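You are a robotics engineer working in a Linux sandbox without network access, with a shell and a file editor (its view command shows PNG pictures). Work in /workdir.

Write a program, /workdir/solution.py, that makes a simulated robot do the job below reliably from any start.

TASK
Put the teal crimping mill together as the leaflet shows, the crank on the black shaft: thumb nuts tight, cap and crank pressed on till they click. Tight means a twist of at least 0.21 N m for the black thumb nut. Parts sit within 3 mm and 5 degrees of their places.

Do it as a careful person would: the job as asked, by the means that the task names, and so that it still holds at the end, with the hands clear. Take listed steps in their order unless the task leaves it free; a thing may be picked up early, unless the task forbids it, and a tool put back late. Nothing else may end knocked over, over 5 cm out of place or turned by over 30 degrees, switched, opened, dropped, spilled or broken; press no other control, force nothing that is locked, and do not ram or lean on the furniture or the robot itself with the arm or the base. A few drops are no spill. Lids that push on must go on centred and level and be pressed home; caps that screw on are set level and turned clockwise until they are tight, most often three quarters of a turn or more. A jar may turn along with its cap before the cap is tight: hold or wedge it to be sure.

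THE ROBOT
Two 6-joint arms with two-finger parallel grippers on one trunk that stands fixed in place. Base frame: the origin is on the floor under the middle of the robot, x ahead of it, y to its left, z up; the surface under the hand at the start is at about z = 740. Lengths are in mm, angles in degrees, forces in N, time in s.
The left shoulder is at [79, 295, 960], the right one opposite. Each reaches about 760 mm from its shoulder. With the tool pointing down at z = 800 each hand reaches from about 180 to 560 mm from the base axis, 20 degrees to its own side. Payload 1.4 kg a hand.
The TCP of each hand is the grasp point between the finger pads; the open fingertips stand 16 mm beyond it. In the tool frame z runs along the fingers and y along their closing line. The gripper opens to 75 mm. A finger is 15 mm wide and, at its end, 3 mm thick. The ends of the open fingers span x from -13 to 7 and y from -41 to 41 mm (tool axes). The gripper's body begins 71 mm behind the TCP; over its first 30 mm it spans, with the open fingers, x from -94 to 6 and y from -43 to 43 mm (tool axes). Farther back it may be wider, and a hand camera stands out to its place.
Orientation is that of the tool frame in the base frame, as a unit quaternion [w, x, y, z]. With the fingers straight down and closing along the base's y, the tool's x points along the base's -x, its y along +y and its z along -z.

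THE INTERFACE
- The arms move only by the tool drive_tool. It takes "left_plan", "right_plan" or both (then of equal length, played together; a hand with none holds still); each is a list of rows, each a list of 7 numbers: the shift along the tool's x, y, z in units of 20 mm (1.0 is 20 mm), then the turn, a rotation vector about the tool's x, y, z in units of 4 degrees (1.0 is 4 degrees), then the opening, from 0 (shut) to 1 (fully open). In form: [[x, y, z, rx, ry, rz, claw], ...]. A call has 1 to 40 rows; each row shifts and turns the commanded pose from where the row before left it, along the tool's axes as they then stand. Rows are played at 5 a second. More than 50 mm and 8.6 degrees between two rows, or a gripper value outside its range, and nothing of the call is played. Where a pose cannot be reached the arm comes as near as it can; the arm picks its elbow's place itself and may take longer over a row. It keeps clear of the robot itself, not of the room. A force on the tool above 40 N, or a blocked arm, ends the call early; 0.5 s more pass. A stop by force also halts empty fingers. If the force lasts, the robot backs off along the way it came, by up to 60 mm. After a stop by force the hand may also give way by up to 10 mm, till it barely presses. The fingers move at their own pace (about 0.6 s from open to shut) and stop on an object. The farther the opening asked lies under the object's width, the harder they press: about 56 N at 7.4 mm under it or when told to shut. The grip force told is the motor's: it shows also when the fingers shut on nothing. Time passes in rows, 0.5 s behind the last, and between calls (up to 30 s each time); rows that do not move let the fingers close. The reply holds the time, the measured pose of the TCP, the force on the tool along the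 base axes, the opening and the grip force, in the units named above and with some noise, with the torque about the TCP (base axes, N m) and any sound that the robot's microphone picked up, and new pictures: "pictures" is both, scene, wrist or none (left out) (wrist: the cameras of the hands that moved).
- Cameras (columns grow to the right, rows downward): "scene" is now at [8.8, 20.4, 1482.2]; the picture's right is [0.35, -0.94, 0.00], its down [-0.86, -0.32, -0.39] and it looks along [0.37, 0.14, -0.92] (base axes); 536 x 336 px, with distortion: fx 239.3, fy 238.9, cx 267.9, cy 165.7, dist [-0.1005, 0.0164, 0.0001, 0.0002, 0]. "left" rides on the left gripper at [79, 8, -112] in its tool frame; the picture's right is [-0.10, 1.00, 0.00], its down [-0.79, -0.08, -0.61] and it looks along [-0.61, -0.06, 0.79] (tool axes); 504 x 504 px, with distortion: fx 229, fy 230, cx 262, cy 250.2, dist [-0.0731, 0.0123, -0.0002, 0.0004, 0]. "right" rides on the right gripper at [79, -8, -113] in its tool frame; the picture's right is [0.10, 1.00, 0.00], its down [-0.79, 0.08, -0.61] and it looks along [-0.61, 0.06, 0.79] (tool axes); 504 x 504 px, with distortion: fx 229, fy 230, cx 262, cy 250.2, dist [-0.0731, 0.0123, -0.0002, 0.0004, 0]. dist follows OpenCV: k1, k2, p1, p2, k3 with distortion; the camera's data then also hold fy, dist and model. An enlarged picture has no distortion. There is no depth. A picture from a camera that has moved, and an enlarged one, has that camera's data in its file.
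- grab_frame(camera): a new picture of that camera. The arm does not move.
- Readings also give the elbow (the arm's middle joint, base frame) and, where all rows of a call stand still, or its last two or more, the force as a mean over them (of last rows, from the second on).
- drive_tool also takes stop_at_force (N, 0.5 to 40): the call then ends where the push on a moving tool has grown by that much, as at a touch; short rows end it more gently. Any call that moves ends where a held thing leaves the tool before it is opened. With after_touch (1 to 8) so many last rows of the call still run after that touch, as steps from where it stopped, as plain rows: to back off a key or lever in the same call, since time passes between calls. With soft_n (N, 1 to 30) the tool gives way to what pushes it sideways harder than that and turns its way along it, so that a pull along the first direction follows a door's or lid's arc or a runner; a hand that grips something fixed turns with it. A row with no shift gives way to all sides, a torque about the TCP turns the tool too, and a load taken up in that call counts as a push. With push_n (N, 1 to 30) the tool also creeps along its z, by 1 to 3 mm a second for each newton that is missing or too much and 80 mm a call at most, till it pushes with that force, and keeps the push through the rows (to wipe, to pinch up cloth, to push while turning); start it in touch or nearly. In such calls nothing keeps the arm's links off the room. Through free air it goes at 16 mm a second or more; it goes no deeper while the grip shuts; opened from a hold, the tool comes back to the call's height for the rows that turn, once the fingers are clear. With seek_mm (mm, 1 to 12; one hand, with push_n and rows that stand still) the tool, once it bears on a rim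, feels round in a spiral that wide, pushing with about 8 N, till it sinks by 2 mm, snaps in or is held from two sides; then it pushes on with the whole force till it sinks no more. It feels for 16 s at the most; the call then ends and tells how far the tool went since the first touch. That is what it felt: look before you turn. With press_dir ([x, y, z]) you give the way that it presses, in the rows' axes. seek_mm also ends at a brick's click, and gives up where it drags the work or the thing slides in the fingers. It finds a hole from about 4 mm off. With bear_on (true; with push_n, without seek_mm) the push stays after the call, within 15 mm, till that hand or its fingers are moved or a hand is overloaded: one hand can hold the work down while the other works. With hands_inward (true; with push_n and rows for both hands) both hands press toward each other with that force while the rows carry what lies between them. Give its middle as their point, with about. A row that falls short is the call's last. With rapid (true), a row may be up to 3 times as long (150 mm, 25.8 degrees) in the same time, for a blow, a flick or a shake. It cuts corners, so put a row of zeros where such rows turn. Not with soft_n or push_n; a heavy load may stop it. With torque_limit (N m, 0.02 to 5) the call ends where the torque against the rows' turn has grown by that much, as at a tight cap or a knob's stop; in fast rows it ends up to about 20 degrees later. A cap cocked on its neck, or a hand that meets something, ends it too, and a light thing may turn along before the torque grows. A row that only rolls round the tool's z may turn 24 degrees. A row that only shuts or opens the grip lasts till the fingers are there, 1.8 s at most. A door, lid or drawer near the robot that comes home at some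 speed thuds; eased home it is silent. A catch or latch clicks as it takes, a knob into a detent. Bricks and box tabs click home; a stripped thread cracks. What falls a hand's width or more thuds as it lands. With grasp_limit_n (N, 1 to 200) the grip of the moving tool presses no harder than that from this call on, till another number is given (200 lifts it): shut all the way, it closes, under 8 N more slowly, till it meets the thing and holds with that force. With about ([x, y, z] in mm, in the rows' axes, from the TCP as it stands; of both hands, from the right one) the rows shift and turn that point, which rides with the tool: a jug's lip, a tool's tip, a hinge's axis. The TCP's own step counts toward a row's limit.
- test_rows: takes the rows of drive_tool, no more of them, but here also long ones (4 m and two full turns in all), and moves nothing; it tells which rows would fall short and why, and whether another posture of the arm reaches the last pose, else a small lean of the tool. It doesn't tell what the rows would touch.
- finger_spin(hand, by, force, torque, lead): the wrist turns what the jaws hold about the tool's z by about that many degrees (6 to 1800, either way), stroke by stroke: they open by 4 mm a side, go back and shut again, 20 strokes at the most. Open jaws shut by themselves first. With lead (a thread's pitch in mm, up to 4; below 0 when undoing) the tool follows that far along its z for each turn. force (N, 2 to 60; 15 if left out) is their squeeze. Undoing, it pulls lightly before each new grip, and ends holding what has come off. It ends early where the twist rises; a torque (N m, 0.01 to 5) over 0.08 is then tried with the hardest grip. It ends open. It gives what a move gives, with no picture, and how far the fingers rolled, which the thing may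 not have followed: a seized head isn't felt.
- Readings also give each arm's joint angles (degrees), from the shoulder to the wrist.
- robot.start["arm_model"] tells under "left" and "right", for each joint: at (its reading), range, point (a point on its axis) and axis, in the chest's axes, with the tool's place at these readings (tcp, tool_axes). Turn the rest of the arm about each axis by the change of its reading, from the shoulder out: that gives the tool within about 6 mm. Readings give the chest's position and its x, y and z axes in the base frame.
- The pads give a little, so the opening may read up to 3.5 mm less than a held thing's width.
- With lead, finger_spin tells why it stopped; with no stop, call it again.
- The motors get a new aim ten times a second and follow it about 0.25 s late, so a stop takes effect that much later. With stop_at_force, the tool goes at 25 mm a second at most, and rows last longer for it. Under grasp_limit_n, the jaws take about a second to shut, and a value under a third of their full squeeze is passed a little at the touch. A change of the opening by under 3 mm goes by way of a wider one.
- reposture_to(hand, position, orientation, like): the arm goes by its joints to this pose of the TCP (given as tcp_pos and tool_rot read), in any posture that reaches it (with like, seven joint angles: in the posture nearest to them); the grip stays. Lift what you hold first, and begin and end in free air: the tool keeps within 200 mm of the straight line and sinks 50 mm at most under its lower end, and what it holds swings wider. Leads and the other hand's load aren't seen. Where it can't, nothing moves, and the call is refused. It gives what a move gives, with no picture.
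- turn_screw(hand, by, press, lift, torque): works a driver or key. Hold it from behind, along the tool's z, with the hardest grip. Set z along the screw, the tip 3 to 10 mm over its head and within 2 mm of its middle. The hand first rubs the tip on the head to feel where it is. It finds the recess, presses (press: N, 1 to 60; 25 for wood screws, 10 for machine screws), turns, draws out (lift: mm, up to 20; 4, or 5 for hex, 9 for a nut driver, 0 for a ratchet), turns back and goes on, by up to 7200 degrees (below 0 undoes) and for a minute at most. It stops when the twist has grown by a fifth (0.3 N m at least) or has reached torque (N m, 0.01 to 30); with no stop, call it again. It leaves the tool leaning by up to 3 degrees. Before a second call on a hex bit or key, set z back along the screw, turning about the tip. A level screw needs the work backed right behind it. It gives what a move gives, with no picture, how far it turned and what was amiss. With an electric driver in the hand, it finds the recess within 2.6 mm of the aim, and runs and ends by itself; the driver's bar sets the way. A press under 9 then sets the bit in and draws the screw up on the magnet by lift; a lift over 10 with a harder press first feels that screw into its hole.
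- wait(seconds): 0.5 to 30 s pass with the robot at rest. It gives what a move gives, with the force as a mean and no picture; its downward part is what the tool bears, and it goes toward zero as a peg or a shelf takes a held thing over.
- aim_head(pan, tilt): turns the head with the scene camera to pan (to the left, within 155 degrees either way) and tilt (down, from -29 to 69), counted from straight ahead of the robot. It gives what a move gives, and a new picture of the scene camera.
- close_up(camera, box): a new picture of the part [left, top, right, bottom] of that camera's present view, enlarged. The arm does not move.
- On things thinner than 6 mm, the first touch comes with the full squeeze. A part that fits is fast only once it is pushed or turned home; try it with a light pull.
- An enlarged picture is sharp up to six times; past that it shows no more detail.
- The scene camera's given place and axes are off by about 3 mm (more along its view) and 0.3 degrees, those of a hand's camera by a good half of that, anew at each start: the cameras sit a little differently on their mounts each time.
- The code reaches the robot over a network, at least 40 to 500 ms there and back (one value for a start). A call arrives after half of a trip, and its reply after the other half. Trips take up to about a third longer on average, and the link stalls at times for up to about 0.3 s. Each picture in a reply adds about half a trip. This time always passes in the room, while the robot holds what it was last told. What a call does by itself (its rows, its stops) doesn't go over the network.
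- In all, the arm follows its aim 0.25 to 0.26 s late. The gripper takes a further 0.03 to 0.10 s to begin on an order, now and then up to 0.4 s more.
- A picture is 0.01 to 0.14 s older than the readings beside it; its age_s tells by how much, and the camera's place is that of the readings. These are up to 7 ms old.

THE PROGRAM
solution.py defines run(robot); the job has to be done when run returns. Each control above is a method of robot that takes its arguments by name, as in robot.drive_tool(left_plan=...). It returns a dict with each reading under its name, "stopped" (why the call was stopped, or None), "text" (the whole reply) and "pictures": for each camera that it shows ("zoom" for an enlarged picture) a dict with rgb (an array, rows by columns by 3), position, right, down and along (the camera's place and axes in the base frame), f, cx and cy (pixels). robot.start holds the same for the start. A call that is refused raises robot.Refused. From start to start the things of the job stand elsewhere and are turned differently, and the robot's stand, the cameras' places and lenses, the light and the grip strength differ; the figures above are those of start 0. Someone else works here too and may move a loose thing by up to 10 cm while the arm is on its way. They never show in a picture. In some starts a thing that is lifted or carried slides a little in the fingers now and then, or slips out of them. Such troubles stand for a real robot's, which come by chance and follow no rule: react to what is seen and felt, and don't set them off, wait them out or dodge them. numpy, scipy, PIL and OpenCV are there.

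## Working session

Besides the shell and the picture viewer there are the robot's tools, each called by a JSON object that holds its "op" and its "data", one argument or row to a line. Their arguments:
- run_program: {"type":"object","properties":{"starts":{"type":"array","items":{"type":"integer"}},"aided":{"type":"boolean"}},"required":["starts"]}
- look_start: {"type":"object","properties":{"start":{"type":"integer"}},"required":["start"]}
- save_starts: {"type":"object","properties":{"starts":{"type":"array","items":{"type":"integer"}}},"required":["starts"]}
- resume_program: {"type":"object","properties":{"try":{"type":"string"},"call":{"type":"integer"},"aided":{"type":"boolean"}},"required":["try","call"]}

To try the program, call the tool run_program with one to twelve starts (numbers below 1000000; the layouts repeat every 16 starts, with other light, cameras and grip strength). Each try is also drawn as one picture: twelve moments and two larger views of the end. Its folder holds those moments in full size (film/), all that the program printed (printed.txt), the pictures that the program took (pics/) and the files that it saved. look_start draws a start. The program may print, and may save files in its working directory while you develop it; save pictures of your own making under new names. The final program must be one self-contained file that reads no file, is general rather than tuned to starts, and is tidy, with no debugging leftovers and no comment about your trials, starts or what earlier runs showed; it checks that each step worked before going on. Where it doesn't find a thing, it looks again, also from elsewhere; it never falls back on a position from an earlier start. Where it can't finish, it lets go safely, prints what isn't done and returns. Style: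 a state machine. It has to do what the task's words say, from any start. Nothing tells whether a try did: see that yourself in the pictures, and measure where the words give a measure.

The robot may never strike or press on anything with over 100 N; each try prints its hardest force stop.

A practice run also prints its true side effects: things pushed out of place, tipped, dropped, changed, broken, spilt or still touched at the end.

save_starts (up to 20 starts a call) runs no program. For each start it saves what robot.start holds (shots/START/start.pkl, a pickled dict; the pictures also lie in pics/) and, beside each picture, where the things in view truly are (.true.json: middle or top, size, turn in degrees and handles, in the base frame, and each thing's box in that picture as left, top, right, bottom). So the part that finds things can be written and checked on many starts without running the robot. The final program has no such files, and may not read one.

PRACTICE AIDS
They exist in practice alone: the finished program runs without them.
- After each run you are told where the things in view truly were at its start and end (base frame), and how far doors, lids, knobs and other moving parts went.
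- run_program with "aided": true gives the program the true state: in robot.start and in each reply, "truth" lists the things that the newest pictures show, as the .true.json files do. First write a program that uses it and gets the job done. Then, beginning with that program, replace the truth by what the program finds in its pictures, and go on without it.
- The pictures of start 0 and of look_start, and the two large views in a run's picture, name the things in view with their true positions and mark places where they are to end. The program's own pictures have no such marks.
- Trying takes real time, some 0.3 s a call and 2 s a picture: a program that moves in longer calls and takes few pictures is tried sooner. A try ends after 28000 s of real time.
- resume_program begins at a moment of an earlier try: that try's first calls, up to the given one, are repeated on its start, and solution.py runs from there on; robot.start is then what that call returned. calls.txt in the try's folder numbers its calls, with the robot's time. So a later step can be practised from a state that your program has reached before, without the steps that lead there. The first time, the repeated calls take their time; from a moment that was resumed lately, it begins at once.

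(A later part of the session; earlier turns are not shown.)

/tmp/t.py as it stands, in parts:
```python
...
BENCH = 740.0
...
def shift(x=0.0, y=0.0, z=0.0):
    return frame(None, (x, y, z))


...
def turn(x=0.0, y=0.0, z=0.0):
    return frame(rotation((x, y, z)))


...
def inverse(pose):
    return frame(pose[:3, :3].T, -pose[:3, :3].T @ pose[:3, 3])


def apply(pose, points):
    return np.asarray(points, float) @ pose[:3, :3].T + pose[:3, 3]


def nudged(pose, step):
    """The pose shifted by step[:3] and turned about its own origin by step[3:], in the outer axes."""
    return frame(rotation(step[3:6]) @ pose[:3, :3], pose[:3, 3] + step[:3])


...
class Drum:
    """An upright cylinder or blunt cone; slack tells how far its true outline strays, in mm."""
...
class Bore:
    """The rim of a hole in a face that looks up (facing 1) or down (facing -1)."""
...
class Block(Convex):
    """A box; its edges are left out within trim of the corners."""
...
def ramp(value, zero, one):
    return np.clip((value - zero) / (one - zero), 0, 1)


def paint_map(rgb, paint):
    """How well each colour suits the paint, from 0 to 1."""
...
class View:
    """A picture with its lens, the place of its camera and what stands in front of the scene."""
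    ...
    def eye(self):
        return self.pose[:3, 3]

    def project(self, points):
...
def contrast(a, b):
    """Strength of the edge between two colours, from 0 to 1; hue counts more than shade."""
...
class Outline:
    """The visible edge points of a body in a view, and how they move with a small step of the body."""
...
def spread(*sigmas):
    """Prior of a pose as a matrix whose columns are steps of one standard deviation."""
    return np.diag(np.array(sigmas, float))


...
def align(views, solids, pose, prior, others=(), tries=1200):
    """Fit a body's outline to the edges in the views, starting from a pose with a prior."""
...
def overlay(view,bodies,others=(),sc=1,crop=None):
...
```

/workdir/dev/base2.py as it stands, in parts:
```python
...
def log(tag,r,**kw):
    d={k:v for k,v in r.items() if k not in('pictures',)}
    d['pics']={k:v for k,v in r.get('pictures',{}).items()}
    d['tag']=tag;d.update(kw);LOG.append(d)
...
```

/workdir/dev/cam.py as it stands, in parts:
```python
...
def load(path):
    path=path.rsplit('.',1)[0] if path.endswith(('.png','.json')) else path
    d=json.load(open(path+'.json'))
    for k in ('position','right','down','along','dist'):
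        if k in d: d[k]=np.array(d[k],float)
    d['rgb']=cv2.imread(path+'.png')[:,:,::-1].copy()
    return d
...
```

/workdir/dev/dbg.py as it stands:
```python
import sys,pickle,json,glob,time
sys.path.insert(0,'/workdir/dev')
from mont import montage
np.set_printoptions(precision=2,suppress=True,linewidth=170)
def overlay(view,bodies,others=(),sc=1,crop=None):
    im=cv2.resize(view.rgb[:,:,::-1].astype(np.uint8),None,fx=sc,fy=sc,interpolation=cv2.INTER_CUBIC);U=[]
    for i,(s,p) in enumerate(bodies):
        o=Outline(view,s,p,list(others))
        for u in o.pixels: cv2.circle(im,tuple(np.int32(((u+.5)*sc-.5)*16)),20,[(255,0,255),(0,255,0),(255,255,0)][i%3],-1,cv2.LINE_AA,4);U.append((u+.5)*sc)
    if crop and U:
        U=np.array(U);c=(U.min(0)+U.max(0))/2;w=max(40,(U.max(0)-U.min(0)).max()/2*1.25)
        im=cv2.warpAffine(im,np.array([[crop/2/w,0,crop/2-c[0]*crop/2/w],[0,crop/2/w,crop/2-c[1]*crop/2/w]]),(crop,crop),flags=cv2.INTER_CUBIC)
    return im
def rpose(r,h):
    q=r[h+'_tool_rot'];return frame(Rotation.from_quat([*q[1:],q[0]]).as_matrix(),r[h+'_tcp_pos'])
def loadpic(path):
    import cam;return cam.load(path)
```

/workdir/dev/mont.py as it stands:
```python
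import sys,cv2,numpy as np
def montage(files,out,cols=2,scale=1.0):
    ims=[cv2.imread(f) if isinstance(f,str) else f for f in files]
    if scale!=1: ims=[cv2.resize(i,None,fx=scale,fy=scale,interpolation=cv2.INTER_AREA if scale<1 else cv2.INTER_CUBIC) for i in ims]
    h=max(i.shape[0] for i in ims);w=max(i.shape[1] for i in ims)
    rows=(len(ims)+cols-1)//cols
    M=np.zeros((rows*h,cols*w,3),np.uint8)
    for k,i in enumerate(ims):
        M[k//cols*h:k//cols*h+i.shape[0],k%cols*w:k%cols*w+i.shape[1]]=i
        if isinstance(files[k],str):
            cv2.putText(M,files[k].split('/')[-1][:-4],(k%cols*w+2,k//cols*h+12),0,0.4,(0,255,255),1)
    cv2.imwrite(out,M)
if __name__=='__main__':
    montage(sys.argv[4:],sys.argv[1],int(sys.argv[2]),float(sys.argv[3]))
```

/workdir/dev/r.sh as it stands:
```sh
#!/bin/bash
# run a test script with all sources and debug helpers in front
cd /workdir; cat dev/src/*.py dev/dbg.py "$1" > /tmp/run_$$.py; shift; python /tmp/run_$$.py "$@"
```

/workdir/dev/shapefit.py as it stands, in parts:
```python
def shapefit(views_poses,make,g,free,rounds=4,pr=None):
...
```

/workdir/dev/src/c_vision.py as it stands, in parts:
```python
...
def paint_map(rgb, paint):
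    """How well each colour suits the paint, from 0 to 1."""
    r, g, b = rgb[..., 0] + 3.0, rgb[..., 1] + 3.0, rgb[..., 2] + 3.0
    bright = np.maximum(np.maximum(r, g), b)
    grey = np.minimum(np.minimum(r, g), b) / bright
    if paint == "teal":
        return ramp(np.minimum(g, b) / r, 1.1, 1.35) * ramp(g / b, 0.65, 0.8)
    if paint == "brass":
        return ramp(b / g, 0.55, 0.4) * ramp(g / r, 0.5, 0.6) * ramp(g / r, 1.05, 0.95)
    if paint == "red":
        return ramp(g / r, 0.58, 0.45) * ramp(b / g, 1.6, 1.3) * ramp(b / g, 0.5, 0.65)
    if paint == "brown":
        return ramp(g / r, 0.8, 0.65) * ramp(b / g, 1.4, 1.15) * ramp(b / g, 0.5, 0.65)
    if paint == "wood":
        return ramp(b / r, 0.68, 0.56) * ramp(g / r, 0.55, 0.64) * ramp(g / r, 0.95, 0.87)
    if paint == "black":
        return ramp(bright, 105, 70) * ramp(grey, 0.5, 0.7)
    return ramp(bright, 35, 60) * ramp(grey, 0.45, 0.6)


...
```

View /tmp/m.png

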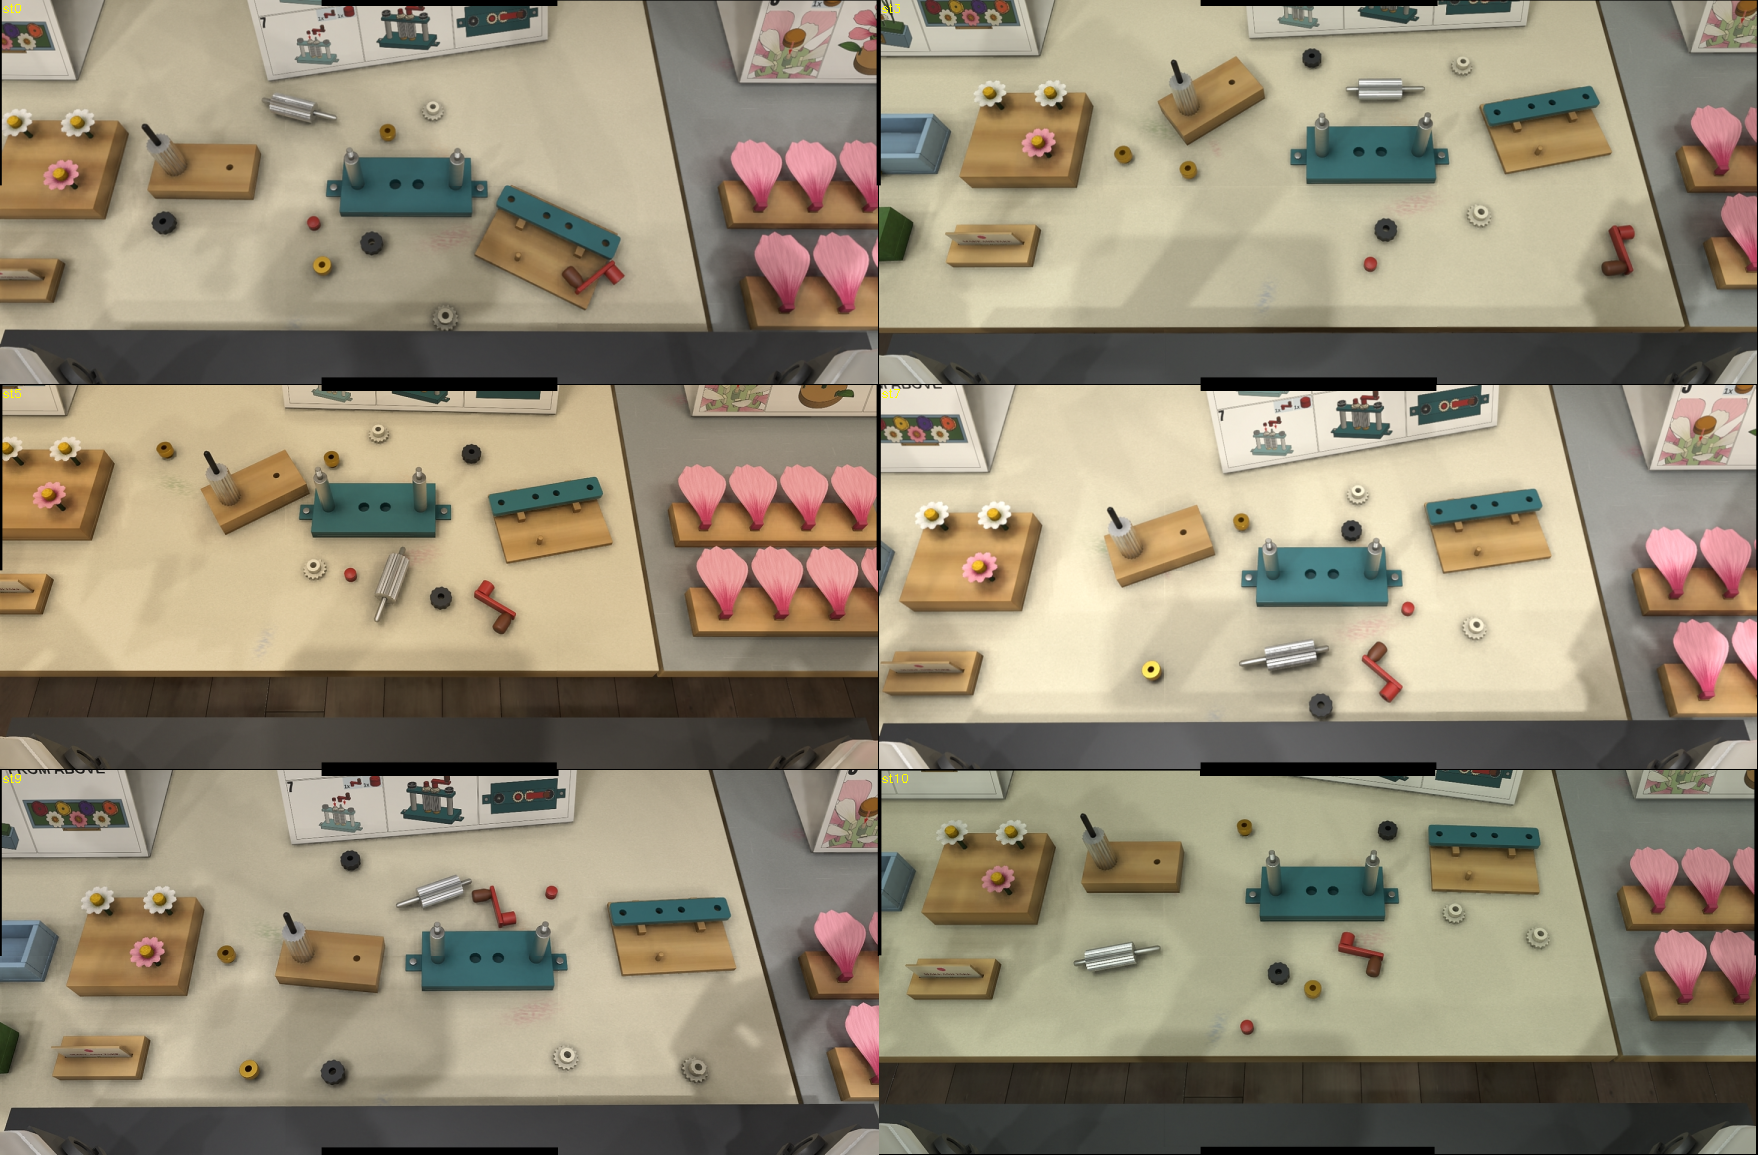

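```bash
cd /workdir; cat > dev/src/d_parts.py <<'EOF'
# ------------------------------------------------------------------- parts

ROLLER_Y, POST_Y = 15.0, 64.0
BASE_TOP, POST_TOP, STUD_TOP, BRIDGE_TOP = 16.3, 88.0, 107.5, 96.0


class Kind:
    """A kind of part: its solids, the ways it can rest on the bench and its symmetry about z."""

    def __init__(self, name, paint, solids, rests, symmetry=0, radius=10.0):
        self.name, self.paint, self.solids, self.symmetry, self.radius = name, paint, solids, symmetry, radius
        eyes = [np.array([x, y, 500.0]) for x, y in ((500, 0), (0, 500))]
        self.points = np.vstack([solid.edges(eye)[:, :3] for solid in solids for eye in eyes])
        self.middle = (self.points.min(0) + self.points.max(0)) / 2
        self.rests = [self.resting(turn(*rest)) for rest in rests]

    def resting(self, pose):
        """The pose shifted to lie on the plane z = 0 with its middle over the origin."""
        return shift(*-apply(pose, self.middle)[:2], -apply(pose, self.points)[:, 2].min()) @ pose

    def yaws(self, rest, step):
        """The turns about the vertical that make this rest look different."""
        period = self.symmetry if abs(rest[2, 2]) > 0.99 else 360
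        return np.arange(0, max(period, 1), step)


def bored(paint, radius, height, at=(0, 0)):
    return [Bore(paint, radius, height, at), Bore(paint, radius, 0, at, facing=-1)]


def roller(paint, length):
    return [Drum("grey", 14.2, 18, 78, slack=0.3), Drum(paint, 3.9, 0, 18, rims=(True, False)),
            Drum(paint, 3.9, 78, length - 4, rims=(True, False)),
            Drum(paint, 3.9, length - 4, length, top=2, rims=(False, True))]


UPRIGHT, FLIPPED, LYING = (0, 0, 0), (180, 0, 0), (90, 0, 0)
MILL = Kind("base", "teal", [
    Block("teal", (-40, -85, 0), (40, 85, BASE_TOP), trim=3), Block("teal", (-13, -105, 0), (13, 105, 3)),
    *(solid for side in (-1, 1) for solid in (
        Bore("teal", 7.5, BASE_TOP, (0, side * ROLLER_Y)), Drum("grey", 8.9, BASE_TOP, POST_TOP, (0, side * POST_Y)),
        Drum("grey", 3.9, POST_TOP, STUD_TOP, (0, side * POST_Y))))], [UPRIGHT], 180, 45)
BUSH = Kind("brass bush", "brass", [Drum("brass", 11, 8, 18), Drum("brass", 7.1, 0, 8, rims=(True, False)),
                                    *bored("brass", 4.3, 18)], [UPRIGHT, FLIPPED, LYING])
SILVER = Kind("silver shafted roller", "grey", roller("grey", 112), [LYING], radius=16)
BLACK = Kind("black shafted roller", "grey", roller("black", 121), [UPRIGHT, LYING], radius=16)
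BLACK.rests[0] = shift(z=8)
BRIDGE = Kind("bridge bar", "teal", [
    Block("teal", (-16, -79, 0), (16, 79, 8)),
    *(rim for y in (-POST_Y, -ROLLER_Y, ROLLER_Y, POST_Y) for rim in bored("teal", 4.65, 8, (0, y)))],
    [UPRIGHT, UPRIGHT], 180, 45)
BRIDGE.rests[0] = shift(z=18)
NUT = Kind("thumb nut", "black", [Drum("black", 13.3, 5.5, 16, slack=0.6), Drum("black", 8, 0, 5.5, rims=(True, False)),
                                  *bored("black", 4.2, 16)], [UPRIGHT, FLIPPED, LYING], radius=13)
GEAR = Kind("gear", "grey", [Drum("grey", 13.5, 0, 5, slack=1.0), Drum("grey", 8.5, 5, 16), *bored("grey", 4.2, 16)],
            [UPRIGHT, FLIPPED, (118, 0, 0)], radius=13)
CAP = Kind("shaft cap", "red", [Drum("red", 8, 0, 12.2), Bore("red", 4.2, 0, facing=-1)],
           [UPRIGHT, FLIPPED, LYING], radius=8)
CRANK = Kind("crank", "red", [Drum("red", 9, 0, 19), Block("red", (0, -7.5, 13), (52.5, 7.5, 19), slack=0.5),
                              Drum("brown", 8.7, 19, 50, (44, 0), slack=0.6), Bore("red", 4.4, 0, facing=-1)],
             [LYING, (-90, 0, 0)], 360, 22)


class Part:
    """One part: where it is believed to be, and how well that is known."""

    def __init__(self, kind, pose=None):
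        self.kind, self.pose, self.fitted = kind, pose, False

    @property
    def body(self):
        return self.kind.solids, self.pose

    @property
    def middle(self):
        return apply(self.pose, self.kind.middle)


EOF
cat > dev/src/e_survey.py <<'EOF'
# ------------------------------------------------------------------ survey

WORK_AREA = np.array([[x, y, BENCH] for x in (150, 690) for y in (-480, 480)])
BENCH_COLOUR = np.array([190.0, 182.0, 155.0])


def stitch(tiles):
    """One large picture from enlarged pictures of the same view."""
    focal = min(tile["f"] for tile in tiles)
    spans = np.array([(np.array([[1, 1], tile["rgb"].shape[1::-1]]) - 1 - [tile["cx"], tile["cy"]]) * focal / tile["f"]
                      for tile in tiles])
    low = spans[:, 0].min(0)
    width, height = np.ceil(spans[:, 1].max(0) - low).astype(int)
    rgb = np.zeros((height, width, 3), np.uint8)
    for tile, span in zip(tiles, spans):
        warp = np.c_[np.eye(2) * focal / tile["f"], span[0] - low]
        cv2.warpAffine(tile["rgb"], warp, (width, height), rgb, cv2.INTER_LINEAR, cv2.BORDER_TRANSPARENT)
    return {**tiles[0], "rgb": rgb, "f": focal, "cx": -low[0], "cy": -low[1]}


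def disc(radius):
    return cv2.getStructuringElement(cv2.MORPH_ELLIPSE, (2 * radius + 1, 2 * radius + 1))


def best_pose(view, kind, poses, prior, others, keep=3):
    """The best fit among guesses of a part's pose, with its score."""
    random, ranked = np.random.default_rng(1), []
    for pose in poses:
        outline = Outline(view, kind.solids, pose, others)
        if outline.count >= 12:
            steps = random.standard_normal((250, prior.shape[1])) @ prior.T
            scores = outline.scores(view, steps, max(1.5, 1.8 * np.median(outline.scale)))
            ranked.append((scores.max(), nudged(pose, steps[scores.argmax()])))
    best = 0.0, None
    for _, pose in sorted(ranked, key=lambda entry: -entry[0])[:keep]:
        fit = align([view], kind.solids, pose, prior * 0.6, others, tries=400)
        outline = Outline(view, kind.solids, fit.pose, others)
        if outline.count >= 12:
            score = math.sqrt(fit.support * outline.scores(view, np.zeros((1, 6)), 1.5)[0])
            best = max(best, (score, fit.pose), key=lambda entry: entry[0])
    return best


class Survey:
    """The bench as the head camera sees it: where the parts are, what is free and what else stands there."""

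    CELL = 4.0

    def __init__(self, picture):
        self.view = view = View(picture)
        middle = view.rgb[view.size[1] // 5:-view.size[1] // 5, view.size[0] // 4:-view.size[0] // 4]
        view.rgb *= BENCH_COLOUR / np.median(middle.reshape(-1, 3), 0)
        self.rgb = rgb = cv2.GaussianBlur(view.rgb, (0, 0), 1.2)
        edges = sum(contrast(np.roll(rgb, 2, axis), np.roll(rgb, -2, axis)) ** 2 for axis in (0, 1)) ** 0.5
        self.edges = edges
        shade = rgb.sum(-1) / BENCH_COLOUR.sum()
        tint = np.linalg.norm(rgb / (shade[..., None] + 0.01) - BENCH_COLOUR, axis=-1)
        plain = cv2.morphologyEx(np.uint8((edges < 0.3) & (tint < 22) & (shade > 0.4)), cv2.MORPH_OPEN, disc(5))
        _, labels, stats, _ = cv2.connectedComponentsWithStats(plain, connectivity=4)
        self.bare = np.float32(labels == 1 + stats[1:, cv2.CC_STAT_AREA].argmax())
        self.near_bench = ramp(cv2.GaussianBlur(self.bare, (0, 0), 28), 0.1, 0.3)

    def ground(self, pixel, height):
        view = self.view
        ray = view.pose[:3, :3] @ np.r_[(pixel - view.centre) / view.focal, 1]
        return view.eye + ray * (BENCH + height - view.eye[2]) / ray[2]

    def covered(self, bodies, border):
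        """The pixels that show any of the bodies."""
        mask = np.zeros(self.bare.shape, np.uint8)
        for solids, pose in bodies:
            for solid in solids:
                points = solid.edges(apply(inverse(pose), self.view.eye))[:, :3]
                if len(points):
                    cv2.fillConvexPoly(mask, cv2.convexHull(np.int32(self.view.project(apply(pose, points)))), 1)
        return cv2.dilate(mask, disc(border)) > 0

    def seeds(self, kind, others, count):
        evidence = paint_map(self.rgb, kind.paint) * (1 - self.bare) * ~self.covered(others, 3)
        if kind.paint == "grey":
            evidence = evidence * self.edges * (1 - paint_map(self.rgb, "wood"))
        evidence = np.float32(evidence)
        blobs = cv2.GaussianBlur(evidence, (0, 0), 0.9 * kind.radius)
        blobs = (blobs - cv2.GaussianBlur(evidence, (0, 0), 2.2 * kind.radius)) * self.near_bench
        rows, columns = np.nonzero((blobs >= cv2.dilate(blobs, np.ones((15, 15)))) & (blobs > 0.01))
        order = np.argsort(-blobs[rows, columns])[:count]
        return np.c_[columns, rows][order]

    def find(self, kind, others, rests):
        """Fits of this kind of part, the best first, as (score, pose)."""
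        found, large = [], kind.radius > 15
        prior = spread(9, 9, 1, 0.5, 0.5, 7) if large else spread(3, 3, 0.5, 0.5, 0.5, 7)
        if kind is CRANK:
            prior = spread(8, 8, 5, 3, 3, 8)
        for pixel in self.seeds(kind, others, 4 if kind.paint == "teal" else 7):
            poses = [shift(*self.ground(pixel, apply(rest, kind.middle)[2])[:2], BENCH) @ turn(z=yaw) @ rest
                     for rest in rests for yaw in kind.yaws(rest, 20)]
            score, pose = best_pose(self.view, kind, poses, prior, others)
            if pose is not None:
                found.append((score * self.near_bench[pixel[1], pixel[0]], pose))
        return sorted(found, key=lambda entry: -entry[0])


EOF
cat > dev/t_survey.py <<'EOF'
names={'brass bush':BUSH,'silver shafted roller':SILVER,'nylon gear':GEAR,'black shafted roller':BLACK,'bridge bar':BRIDGE,'black thumb nut':NUT,'red shaft cap':CAP,'red crank':CRANK}
ims=[]
for s in map(int,sys.argv[1:]):
    d=pickle.load(open(f'runs/009_start{s}/survey.pkl','rb'));t0=time.time()
    S=Survey(stitch(d['tiles']));others=[];line=f'{s}:'
    for kind,n in ((MILL,1),(BRIDGE,1),(BLACK,1),(CRANK,1),(SILVER,1),(BUSH,2),(NUT,2),(CAP,1),(GEAR,2)):
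        F=S.find(kind,others,kind.rests if kind is CRANK else kind.rests[:1]);got=[]
        for sc,p in F:
            if all(np.linalg.norm(p[:3,3]-q[:3,3])>15 for _,q in got): got.append((sc,p))
        T=[np.array(t['centre']) for t in d['truth'] if names.get(t['name']) is kind]
        line+=f' {kind.name[:4]}'
        for sc,p in got[:n]:
            others.append((kind.solids,p));c=apply(p,kind.middle)
            e=min(np.linalg.norm(c-t) for t in T) if T else 0
            line+=f' {sc:.2f}'+(f'!{e:.0f}' if e>9 else '')
        line+=f'({got[n][0]:.2f})' if len(got)>n else '(-)'
    print(line,f'{time.time()-t0:.0f}s')
    im=overlay(S.view,others);im[S.bare>0]//=2
    cv2.imwrite(f'/tmp/sv{s}.png',im)
EOF
dev/r.sh dev/t_survey.py 0 1 2 3 4 5 & dev/r.sh dev/t_survey.py 6 7 8 9 10 11; wait; python dev/mont.py /tmp/m.png 2 0.6 /tmp/sv{0,5,6,7}.png
```

```text
6: base 0.66(0.14) brid 0.70(0.17) blac 0.63(0.30) cran 0.43(0.14) silv 0.53(0.28) bras 0.60 0.33(0.25) thum 0.81 0.78(0.38) shaf 0.50(-) gear 0.67 0.67(0.33) 31s
7: base 0.63(0.24) brid 0.63(0.15) blac 0.65(0.21) cran 0.36(0.17) silv 0.57(0.49) bras 0.39 0.38(0.24) thum 0.82 0.73(0.45) shaf 0.44(-) gear 0.65 0.64(0.49) 32s
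8: base 0.67(0.26) brid 0.67(0.13) blac 0.63(0.27) cran 0.40(0.11) silv 0.54(0.28) bras 0.52 0.44(0.24) thum 0.82 0.81(0.58) shaf 0.52(-) gear 0.66 0.64(0.34) 32s
9: base 0.63(0.15) brid 0.64(0.18) blac 0.65(0.27) cran 0.33(0.18) silv 0.63(0.28) bras 0.65 0.53(0.24) thum 0.81 0.78(0.27) shaf 0.54(0.52) gear 0.67 0.66(0.35) 31s
10: base 0.68(0.29) brid 0.71(0.19) blac 0.62(0.26) cran 0.50(0.11) silv 0.61(0.42) bras 0.73 0.61(0.27) thum 0.81 0.79(0.37) shaf 0.60(0.10) gear 0.66 0.62(0.39) 30s
11: base 0.62(0.28) brid 0.63(0.12) blac 0.66(0.23) cran 0.45(0.34) silv 0.55(0.48) bras 0.55 0.44(0.22) thum 0.81 0.77(0.58) shaf 0.48(-) gear 0.66 0.65(0.32) 27s
0: base 0.65(0.27) brid 0.73(0.16) blac 0.63(0.29) cran 0.43!21(0.28) silv 0.53(0.40) bras 0.54 0.52(0.16) thum 0.81 0.79(0.65) shaf 0.48(0.43) gear 0.65 0.64(0.34) 33s
1: base 0.67(0.26) brid 0.71(0.09) blac 0.61(0.24) cran 0.36(0.11) silv 0.58(0.46) bras 0.57 0.45(0.23) thum 0.82 0.80(0.69) shaf 0.50(0.45) gear 0.67 0.63(0.47) 32s
2: base 0.28(0.27) brid 0.68!10(0.20) blac 0.61!11(0.27) cran 0.50!11(0.10) silv 0.42!27(0.39) bras 0.67!10 0.65!12(0.27) thum 0.82!11 0.81!10(0.37) shaf 0.59!9(0.10) gear 0.68!11 0.67!10(0.47) 35s
3: base 0.65(0.27) brid 0.64!12(0.19) blac 0.64(0.27) cran 0.42!17(0.14) silv 0.61!9(0.44) bras 0.55 0.49(0.24) thum 0.81!9 0.76!9(0.38) shaf 0.57!9(-) gear 0.65!12 0.65!10(0.32) 28s
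4: base 0.68(0.30) brid 0.69(0.21) blac 0.62(0.28) cran 0.49!12(0.11) silv 0.56(0.45) bras 0.63 0.61(0.25) thum 0.83 0.82(0.58) shaf 0.57(0.43) gear 0.68 0.64(0.42) 30s
5: base 0.58(0.33) brid 0.68(0.14) blac 0.61(0.27) cran 0.48!21(0.11) silv 0.51(0.48) bras 0.66 0.63(0.26) thum 0.82 0.80(0.57) shaf 0.52(0.24) gear 0.70 0.67(0.37) 28s
```

View /tmp/m.png

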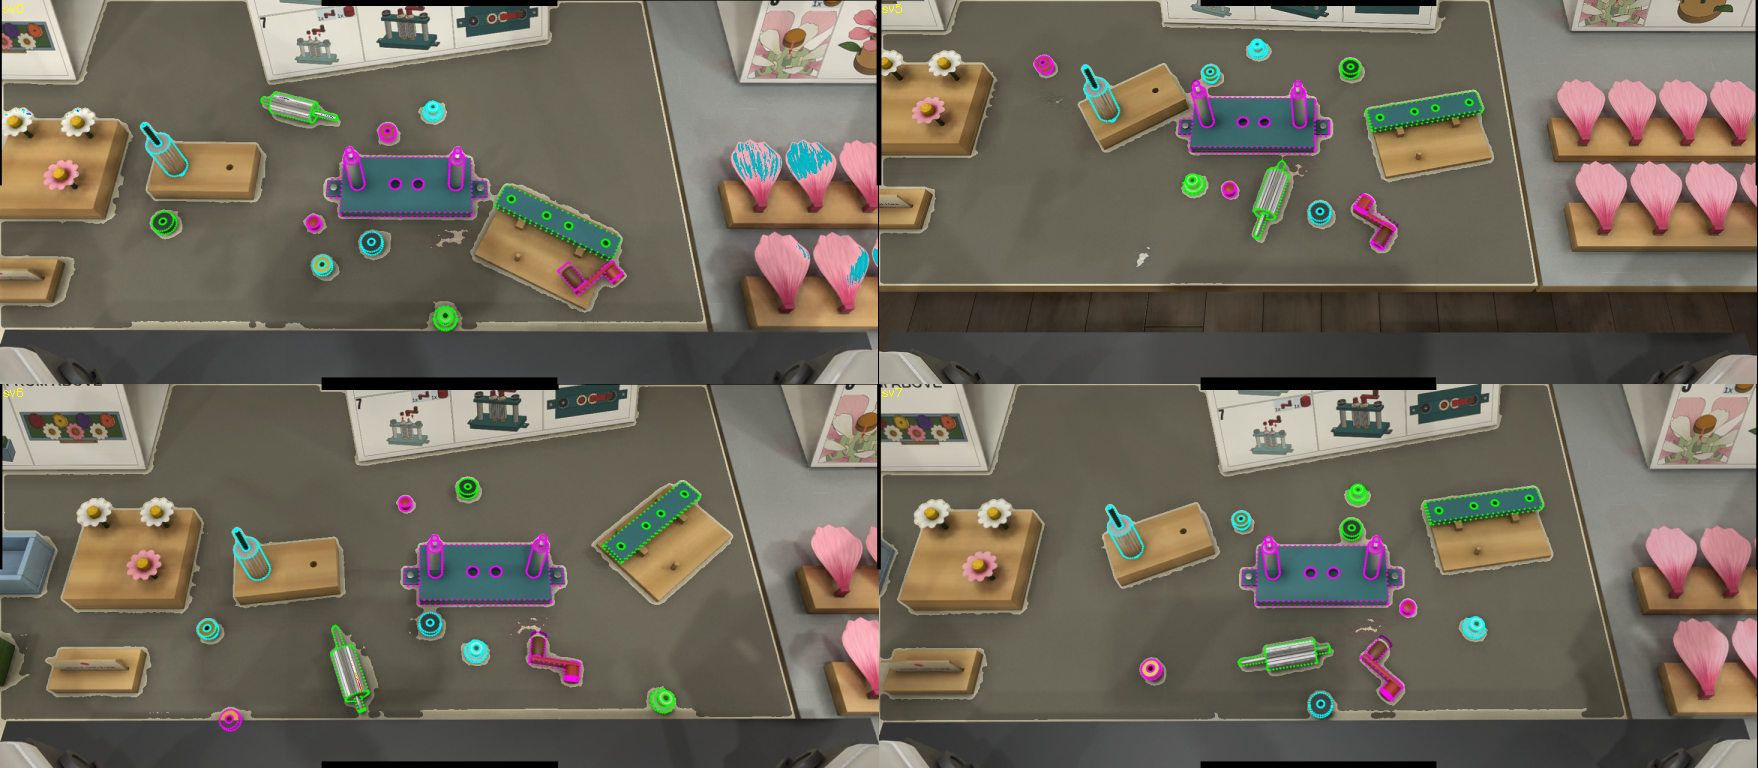

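```bash
cd /workdir; cat > dev/t2.py <<'EOF'
ims=[]
for s in (0,3,5,7,9,10):
    d=pickle.load(open(f'runs/009_start{s}/survey.pkl','rb'))
    S=Survey(stitch(d['tiles']));sc,p=S.find(CRANK,[],CRANK.rests)[0]
    ims.append(overlay(S.view,[(CRANK.solids,p)],sc=4,crop=280))
montage(ims,'/tmp/a.png',6)
a=cv2.imread('/tmp/a.png');b=cv2.imread('/tmp/sv2.png')[:520]
montage([a,b],'/tmp/m.png',1,0.9);m=cv2.imread('/tmp/m.png');cv2.imwrite('/tmp/m.png',np.vstack([m[:255],m[470:]]))
EOF
dev/r.sh dev/t2.py
```

```text
(no output)
```

View /tmp/m.png

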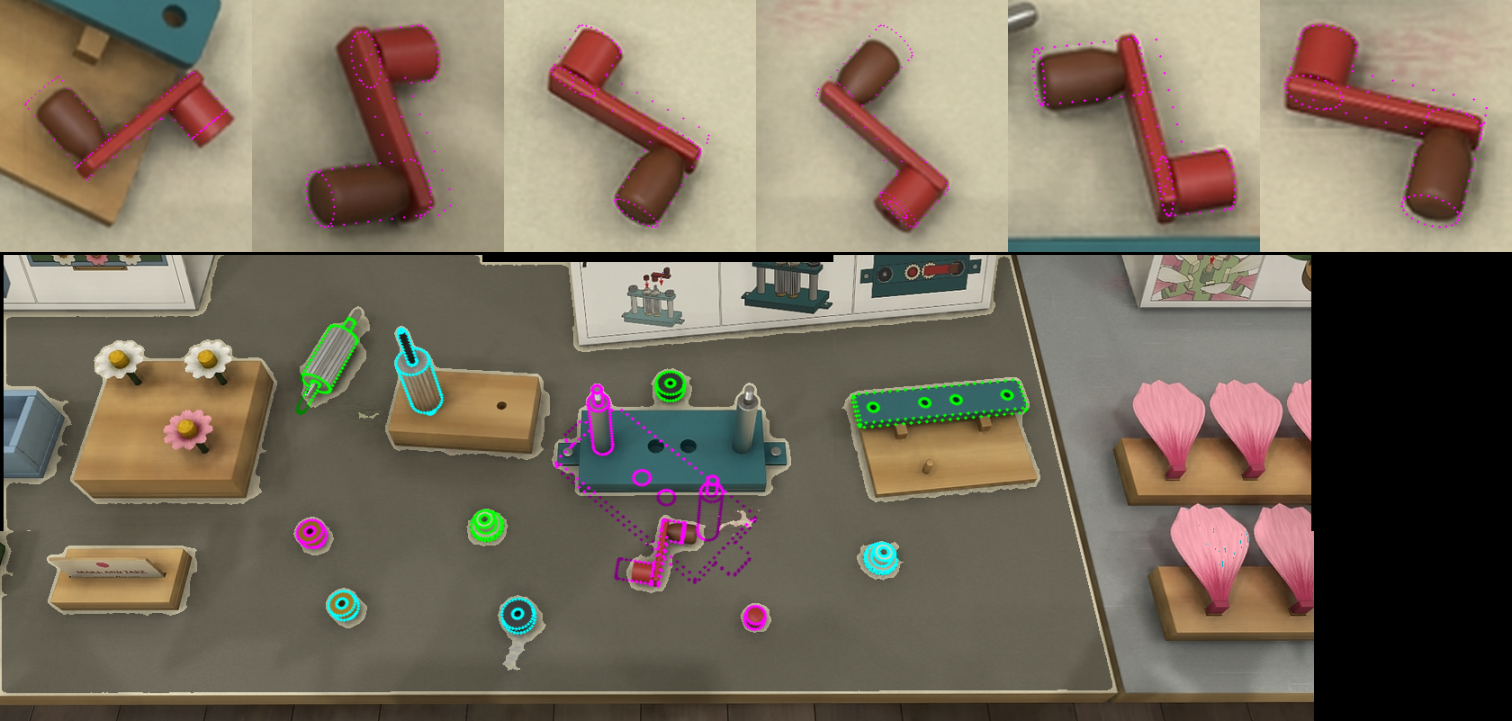

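```bash
cd /workdir; cat dev/shapefit.py; python - <<'EOF'
import pickle
L=pickle.load(open('/workdir/runs/008_start0/log.pkl','rb'))
print([(i,l['tag'],list(l['pics'])) for i,l in enumerate(L)])
EOF
```

```text
def shapefit(views_poses,make,g,free,rounds=4,pr=None):
    g={k:a+.013*(i+1) for i,(k,a) in enumerate(g.items())};poses=[p for v,p in views_poses]
    for it in range(rounds):
        A=[];b=[];nf=len(free)
        for i,(v,_) in enumerate(views_poses):
            S=make(g);poses[i]=align([v],S,poses[i],spread(*([8,8,8,3,3,3] if it==0 else [1,1,1,1,1,1])) if pr is None or it else pr,tries=3000 if it==0 else 0).pose
            o=Outline(v,S,poses[i],[]);off,st=o.snap(v,np.median(o.scale)*(.7 if it<rounds-2 else .3))
            eye=apply(inverse(poses[i]),v.eye);J=np.zeros((o.count,nf+6*len(poses)));J[:,nf+6*i:nf+6*i+6]=o.slope
            base=np.vstack([s.edges(eye) for s in S])[:,:3];loc=apply(inverse(poses[i]),o.points)
            idx=np.argmin(((loc[:,None]-base[None])**2).sum(-1),1)
            for j,k in enumerate(free):
                g2=dict(g);g2[k]+=1e-5;b2=np.vstack([s.edges(eye) for s in make(g2)])[:,:3]
                if b2.shape!=base.shape: g2[k]-=2e-5;b2=2*base-np.vstack([s.edges(eye) for s in make(g2)])[:,:3]
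                if b2.shape==base.shape: J[:,j]=((((b2-base)[idx]*1e5)@poses[i][:3,:3].T)*o.slope[:,:3]).sum(1)
            w=ramp(st,.08,.4)/np.hypot(.7,o.slack*.7);A.append(J*w[:,None]);b.append(off*w)
        A=np.vstack(A);b=np.concatenate(b);x=np.zeros(A.shape[1])
        for _ in range(8):
            w=1/(1+(b-A@x)**2/2);x=np.linalg.solve(A.T*w@A+np.eye(len(x))*.5,A.T@(w*b))
        for j,k in enumerate(free): g[k]+=x[j]
        poses=[nudged(p,x[nf+6*i:nf+6*i+6]) for i,p in enumerate(poses)]
    print({k:round(float(a),2) for k,a in g.items()})
    return g,poses
[(0, 'start', ['scene', 'right', 'left']), (1, 'bush_full', ['left']), (2, 'bush', ['zoom']), (3, 'cap_full', ['left']), (4, 'cap', ['zoom']), (5, 'nut_full', ['left']), (6, 'nut', ['zoom']), (7, 'black_full', ['left']), (8, 'black', ['zoom']), (9, 'silver_full', ['left']), (10, 'silver', ['zoom']), (11, 'gear_full', ['right']), (12, 'gear', ['zoom']), (13, 'crank_full', ['right']), (14, 'crank', ['zoom']), (15, 'bridge_full', ['right']), (16, 'bridge', ['zoom']), (17, 'g_full', ['left']), (18, 'g', ['zoom']), (19, 'g_full', ['left']), (20, 'g', ['zoom']), (21, 'g_full', ['left']), (22, 'g', ['zoom']), (23, 'g_full', ['left']), (24, 'g', ['zoom'])]
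```

```bash
cd /workdir; python - <<'EOF'
import re
p='dev/src/c_vision.py';s=open(p).read()
s=s.replace('''return ramp(g / r, 0.58, 0.45) * ramp(b / g, 1.6, 1.3)''','''return ramp(g / r, 0.54, 0.42) * ramp(b / g, 1.6, 1.3)''')
s=s.replace('''return ramp(g / r, 0.8, 0.65) * ramp(b / g, 1.4, 1.15) * ramp(b / g, 0.5, 0.65)''','''return ramp(g / r, 0.38, 0.48) * ramp(g / r, 0.85, 0.7) * ramp(bright, 170, 130) * ramp(b / g, 0.5, 0.65)''')
open(p,'w').write(s)
EOF
cat > dev/t2.py <<'EOF'
exec(open('dev/shapefit.py').read())
def make(g):
    return [Drum('red',g['rh'],0,g['h'],rims=(True,False)),Block('red',(g['x0'],-g['w'],g['h']),(g['x1'],g['w'],g['t']),trim=3,slack=.4),
      Drum('brown',g['k0'],g['t'],g['km'],(g['kx'],0),top=g['k1'],rims=(False,False)),Drum('brown',g['k1'],g['km'],g['kt'],(g['kx'],0),top=g['k2'],rims=(False,True),slack=.3),Bore('red',g['b'],0,facing=-1)]
g=dict(rh=9,h=15.5,x0=-7.5,x1=52,w=7.5,t=21,k0=6,k1=8.8,km=36,kt=48,k2=7,kx=44,b=4.4)
CRANK=Kind('crank','red',make(g),[LYING,(-90,0,0)],360,22)
VP=[]
for s in (1,2,3,4,5,7,9,10,11):
    d=pickle.load(open(f'runs/009_start{s}/survey.pkl','rb'))
    S=Survey(stitch(d['tiles']));sc,p=S.find(CRANK,[],CRANK.rests)[0];print(s,round(sc,2),end='; ')
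    VP.append((S.view,p))
L=pickle.load(open('runs/008_start0/log.pkl','rb'));v=View(L[14]['pics']['zoom'])
c=apply(v.pose,[(252-v.centre[0])/v.focal[0],(252-v.centre[1])/v.focal[0],1])-v.eye;c=v.eye+c*(756-v.eye[2])/c[2]
sc,p=best_pose(v,CRANK,[shift(c[0],c[1],747)@turn(z=y)@r for r in CRANK.rests for y in range(0,360,20)],spread(8,8,8,4,4,8),[],keep=8);print(sc)
g,P=shapefit([(v,p)]*3+VP,make,g,list(g),pr=spread(1,1,1,1,1,1))
ims=[overlay(v,[(make(g),P[0])],sc=1,crop=400)]+[overlay(w,[(make(g),q)],sc=4,crop=400) for (w,_),q in list(zip(VP,P[3:]))[4:7]]
montage(ims,'/tmp/m.png',4)
EOF
dev/r.sh dev/t2.py
```

```text
1 0.41; 2 0.52; 3 0.46; 4 0.59; 5 0.52; 7 0.42; 9 0.47; 10 0.53; 11 0.46; 0.4422372434732942
{'rh': 8.78, 'h': 16.97, 'x0': -6.77, 'x1': 51.13, 'w': 7.17, 't': 21.9, 'k0': 6.63, 'k1': 9.16, 'km': 34.31, 'kt': 47.07, 'k2': 8.49, 'kx': 43.46, 'b': 5.21}
```

View /tmp/m.png

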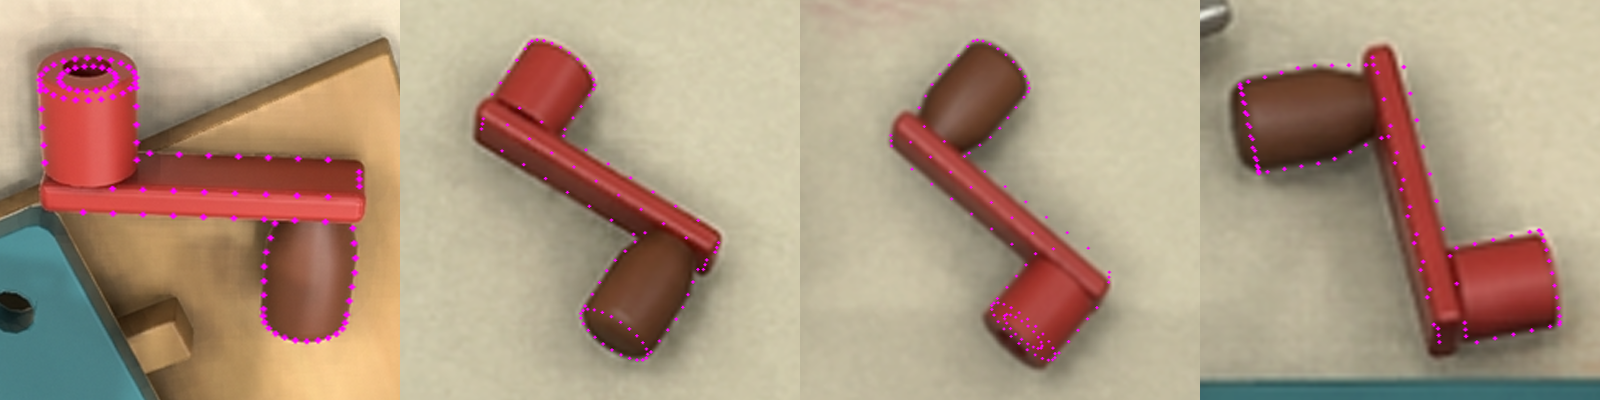

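```bash
cd /workdir; sed -i 's/^g=dict(rh=9.*/g=dict(rh=9,h=19,x0=-8,x1=52,w=7.5,t=24,k0=6,k1=9,km=37,kt=49,k2=7.5,kx=44,b=4.3)/; s/keep=8);print(sc)/keep=8);print(sc)/' dev/t2.py; sed -i 's/shapefit(\[(v,p)\]\*3+VP,make,g,list(g),pr=spread(1,1,1,1,1,1))/shapefit([(v,p)]*3+VP,make,g,[k for k in g if k not in("rh","b")],rounds=6,pr=spread(2,2,2,3,3,2))/' dev/t2.py; dev/r.sh dev/t2.py
```

```text
1 0.42; 2 0.6; 3 0.51; 4 0.58; 5 0.58; 7 0.37; 9 0.6; 10 0.6; 11 0.5; 0.44116738960802493
{'rh': 9.01, 'h': 18.11, 'x0': -8.59, 'x1': 52.97, 'w': 7.94, 't': 22.98, 'k0': 6.16, 'k1': 9.19, 'km': 32.28, 'kt': 47.64, 'k2': 8.5, 'kx': 44.32, 'b': 4.47}
```

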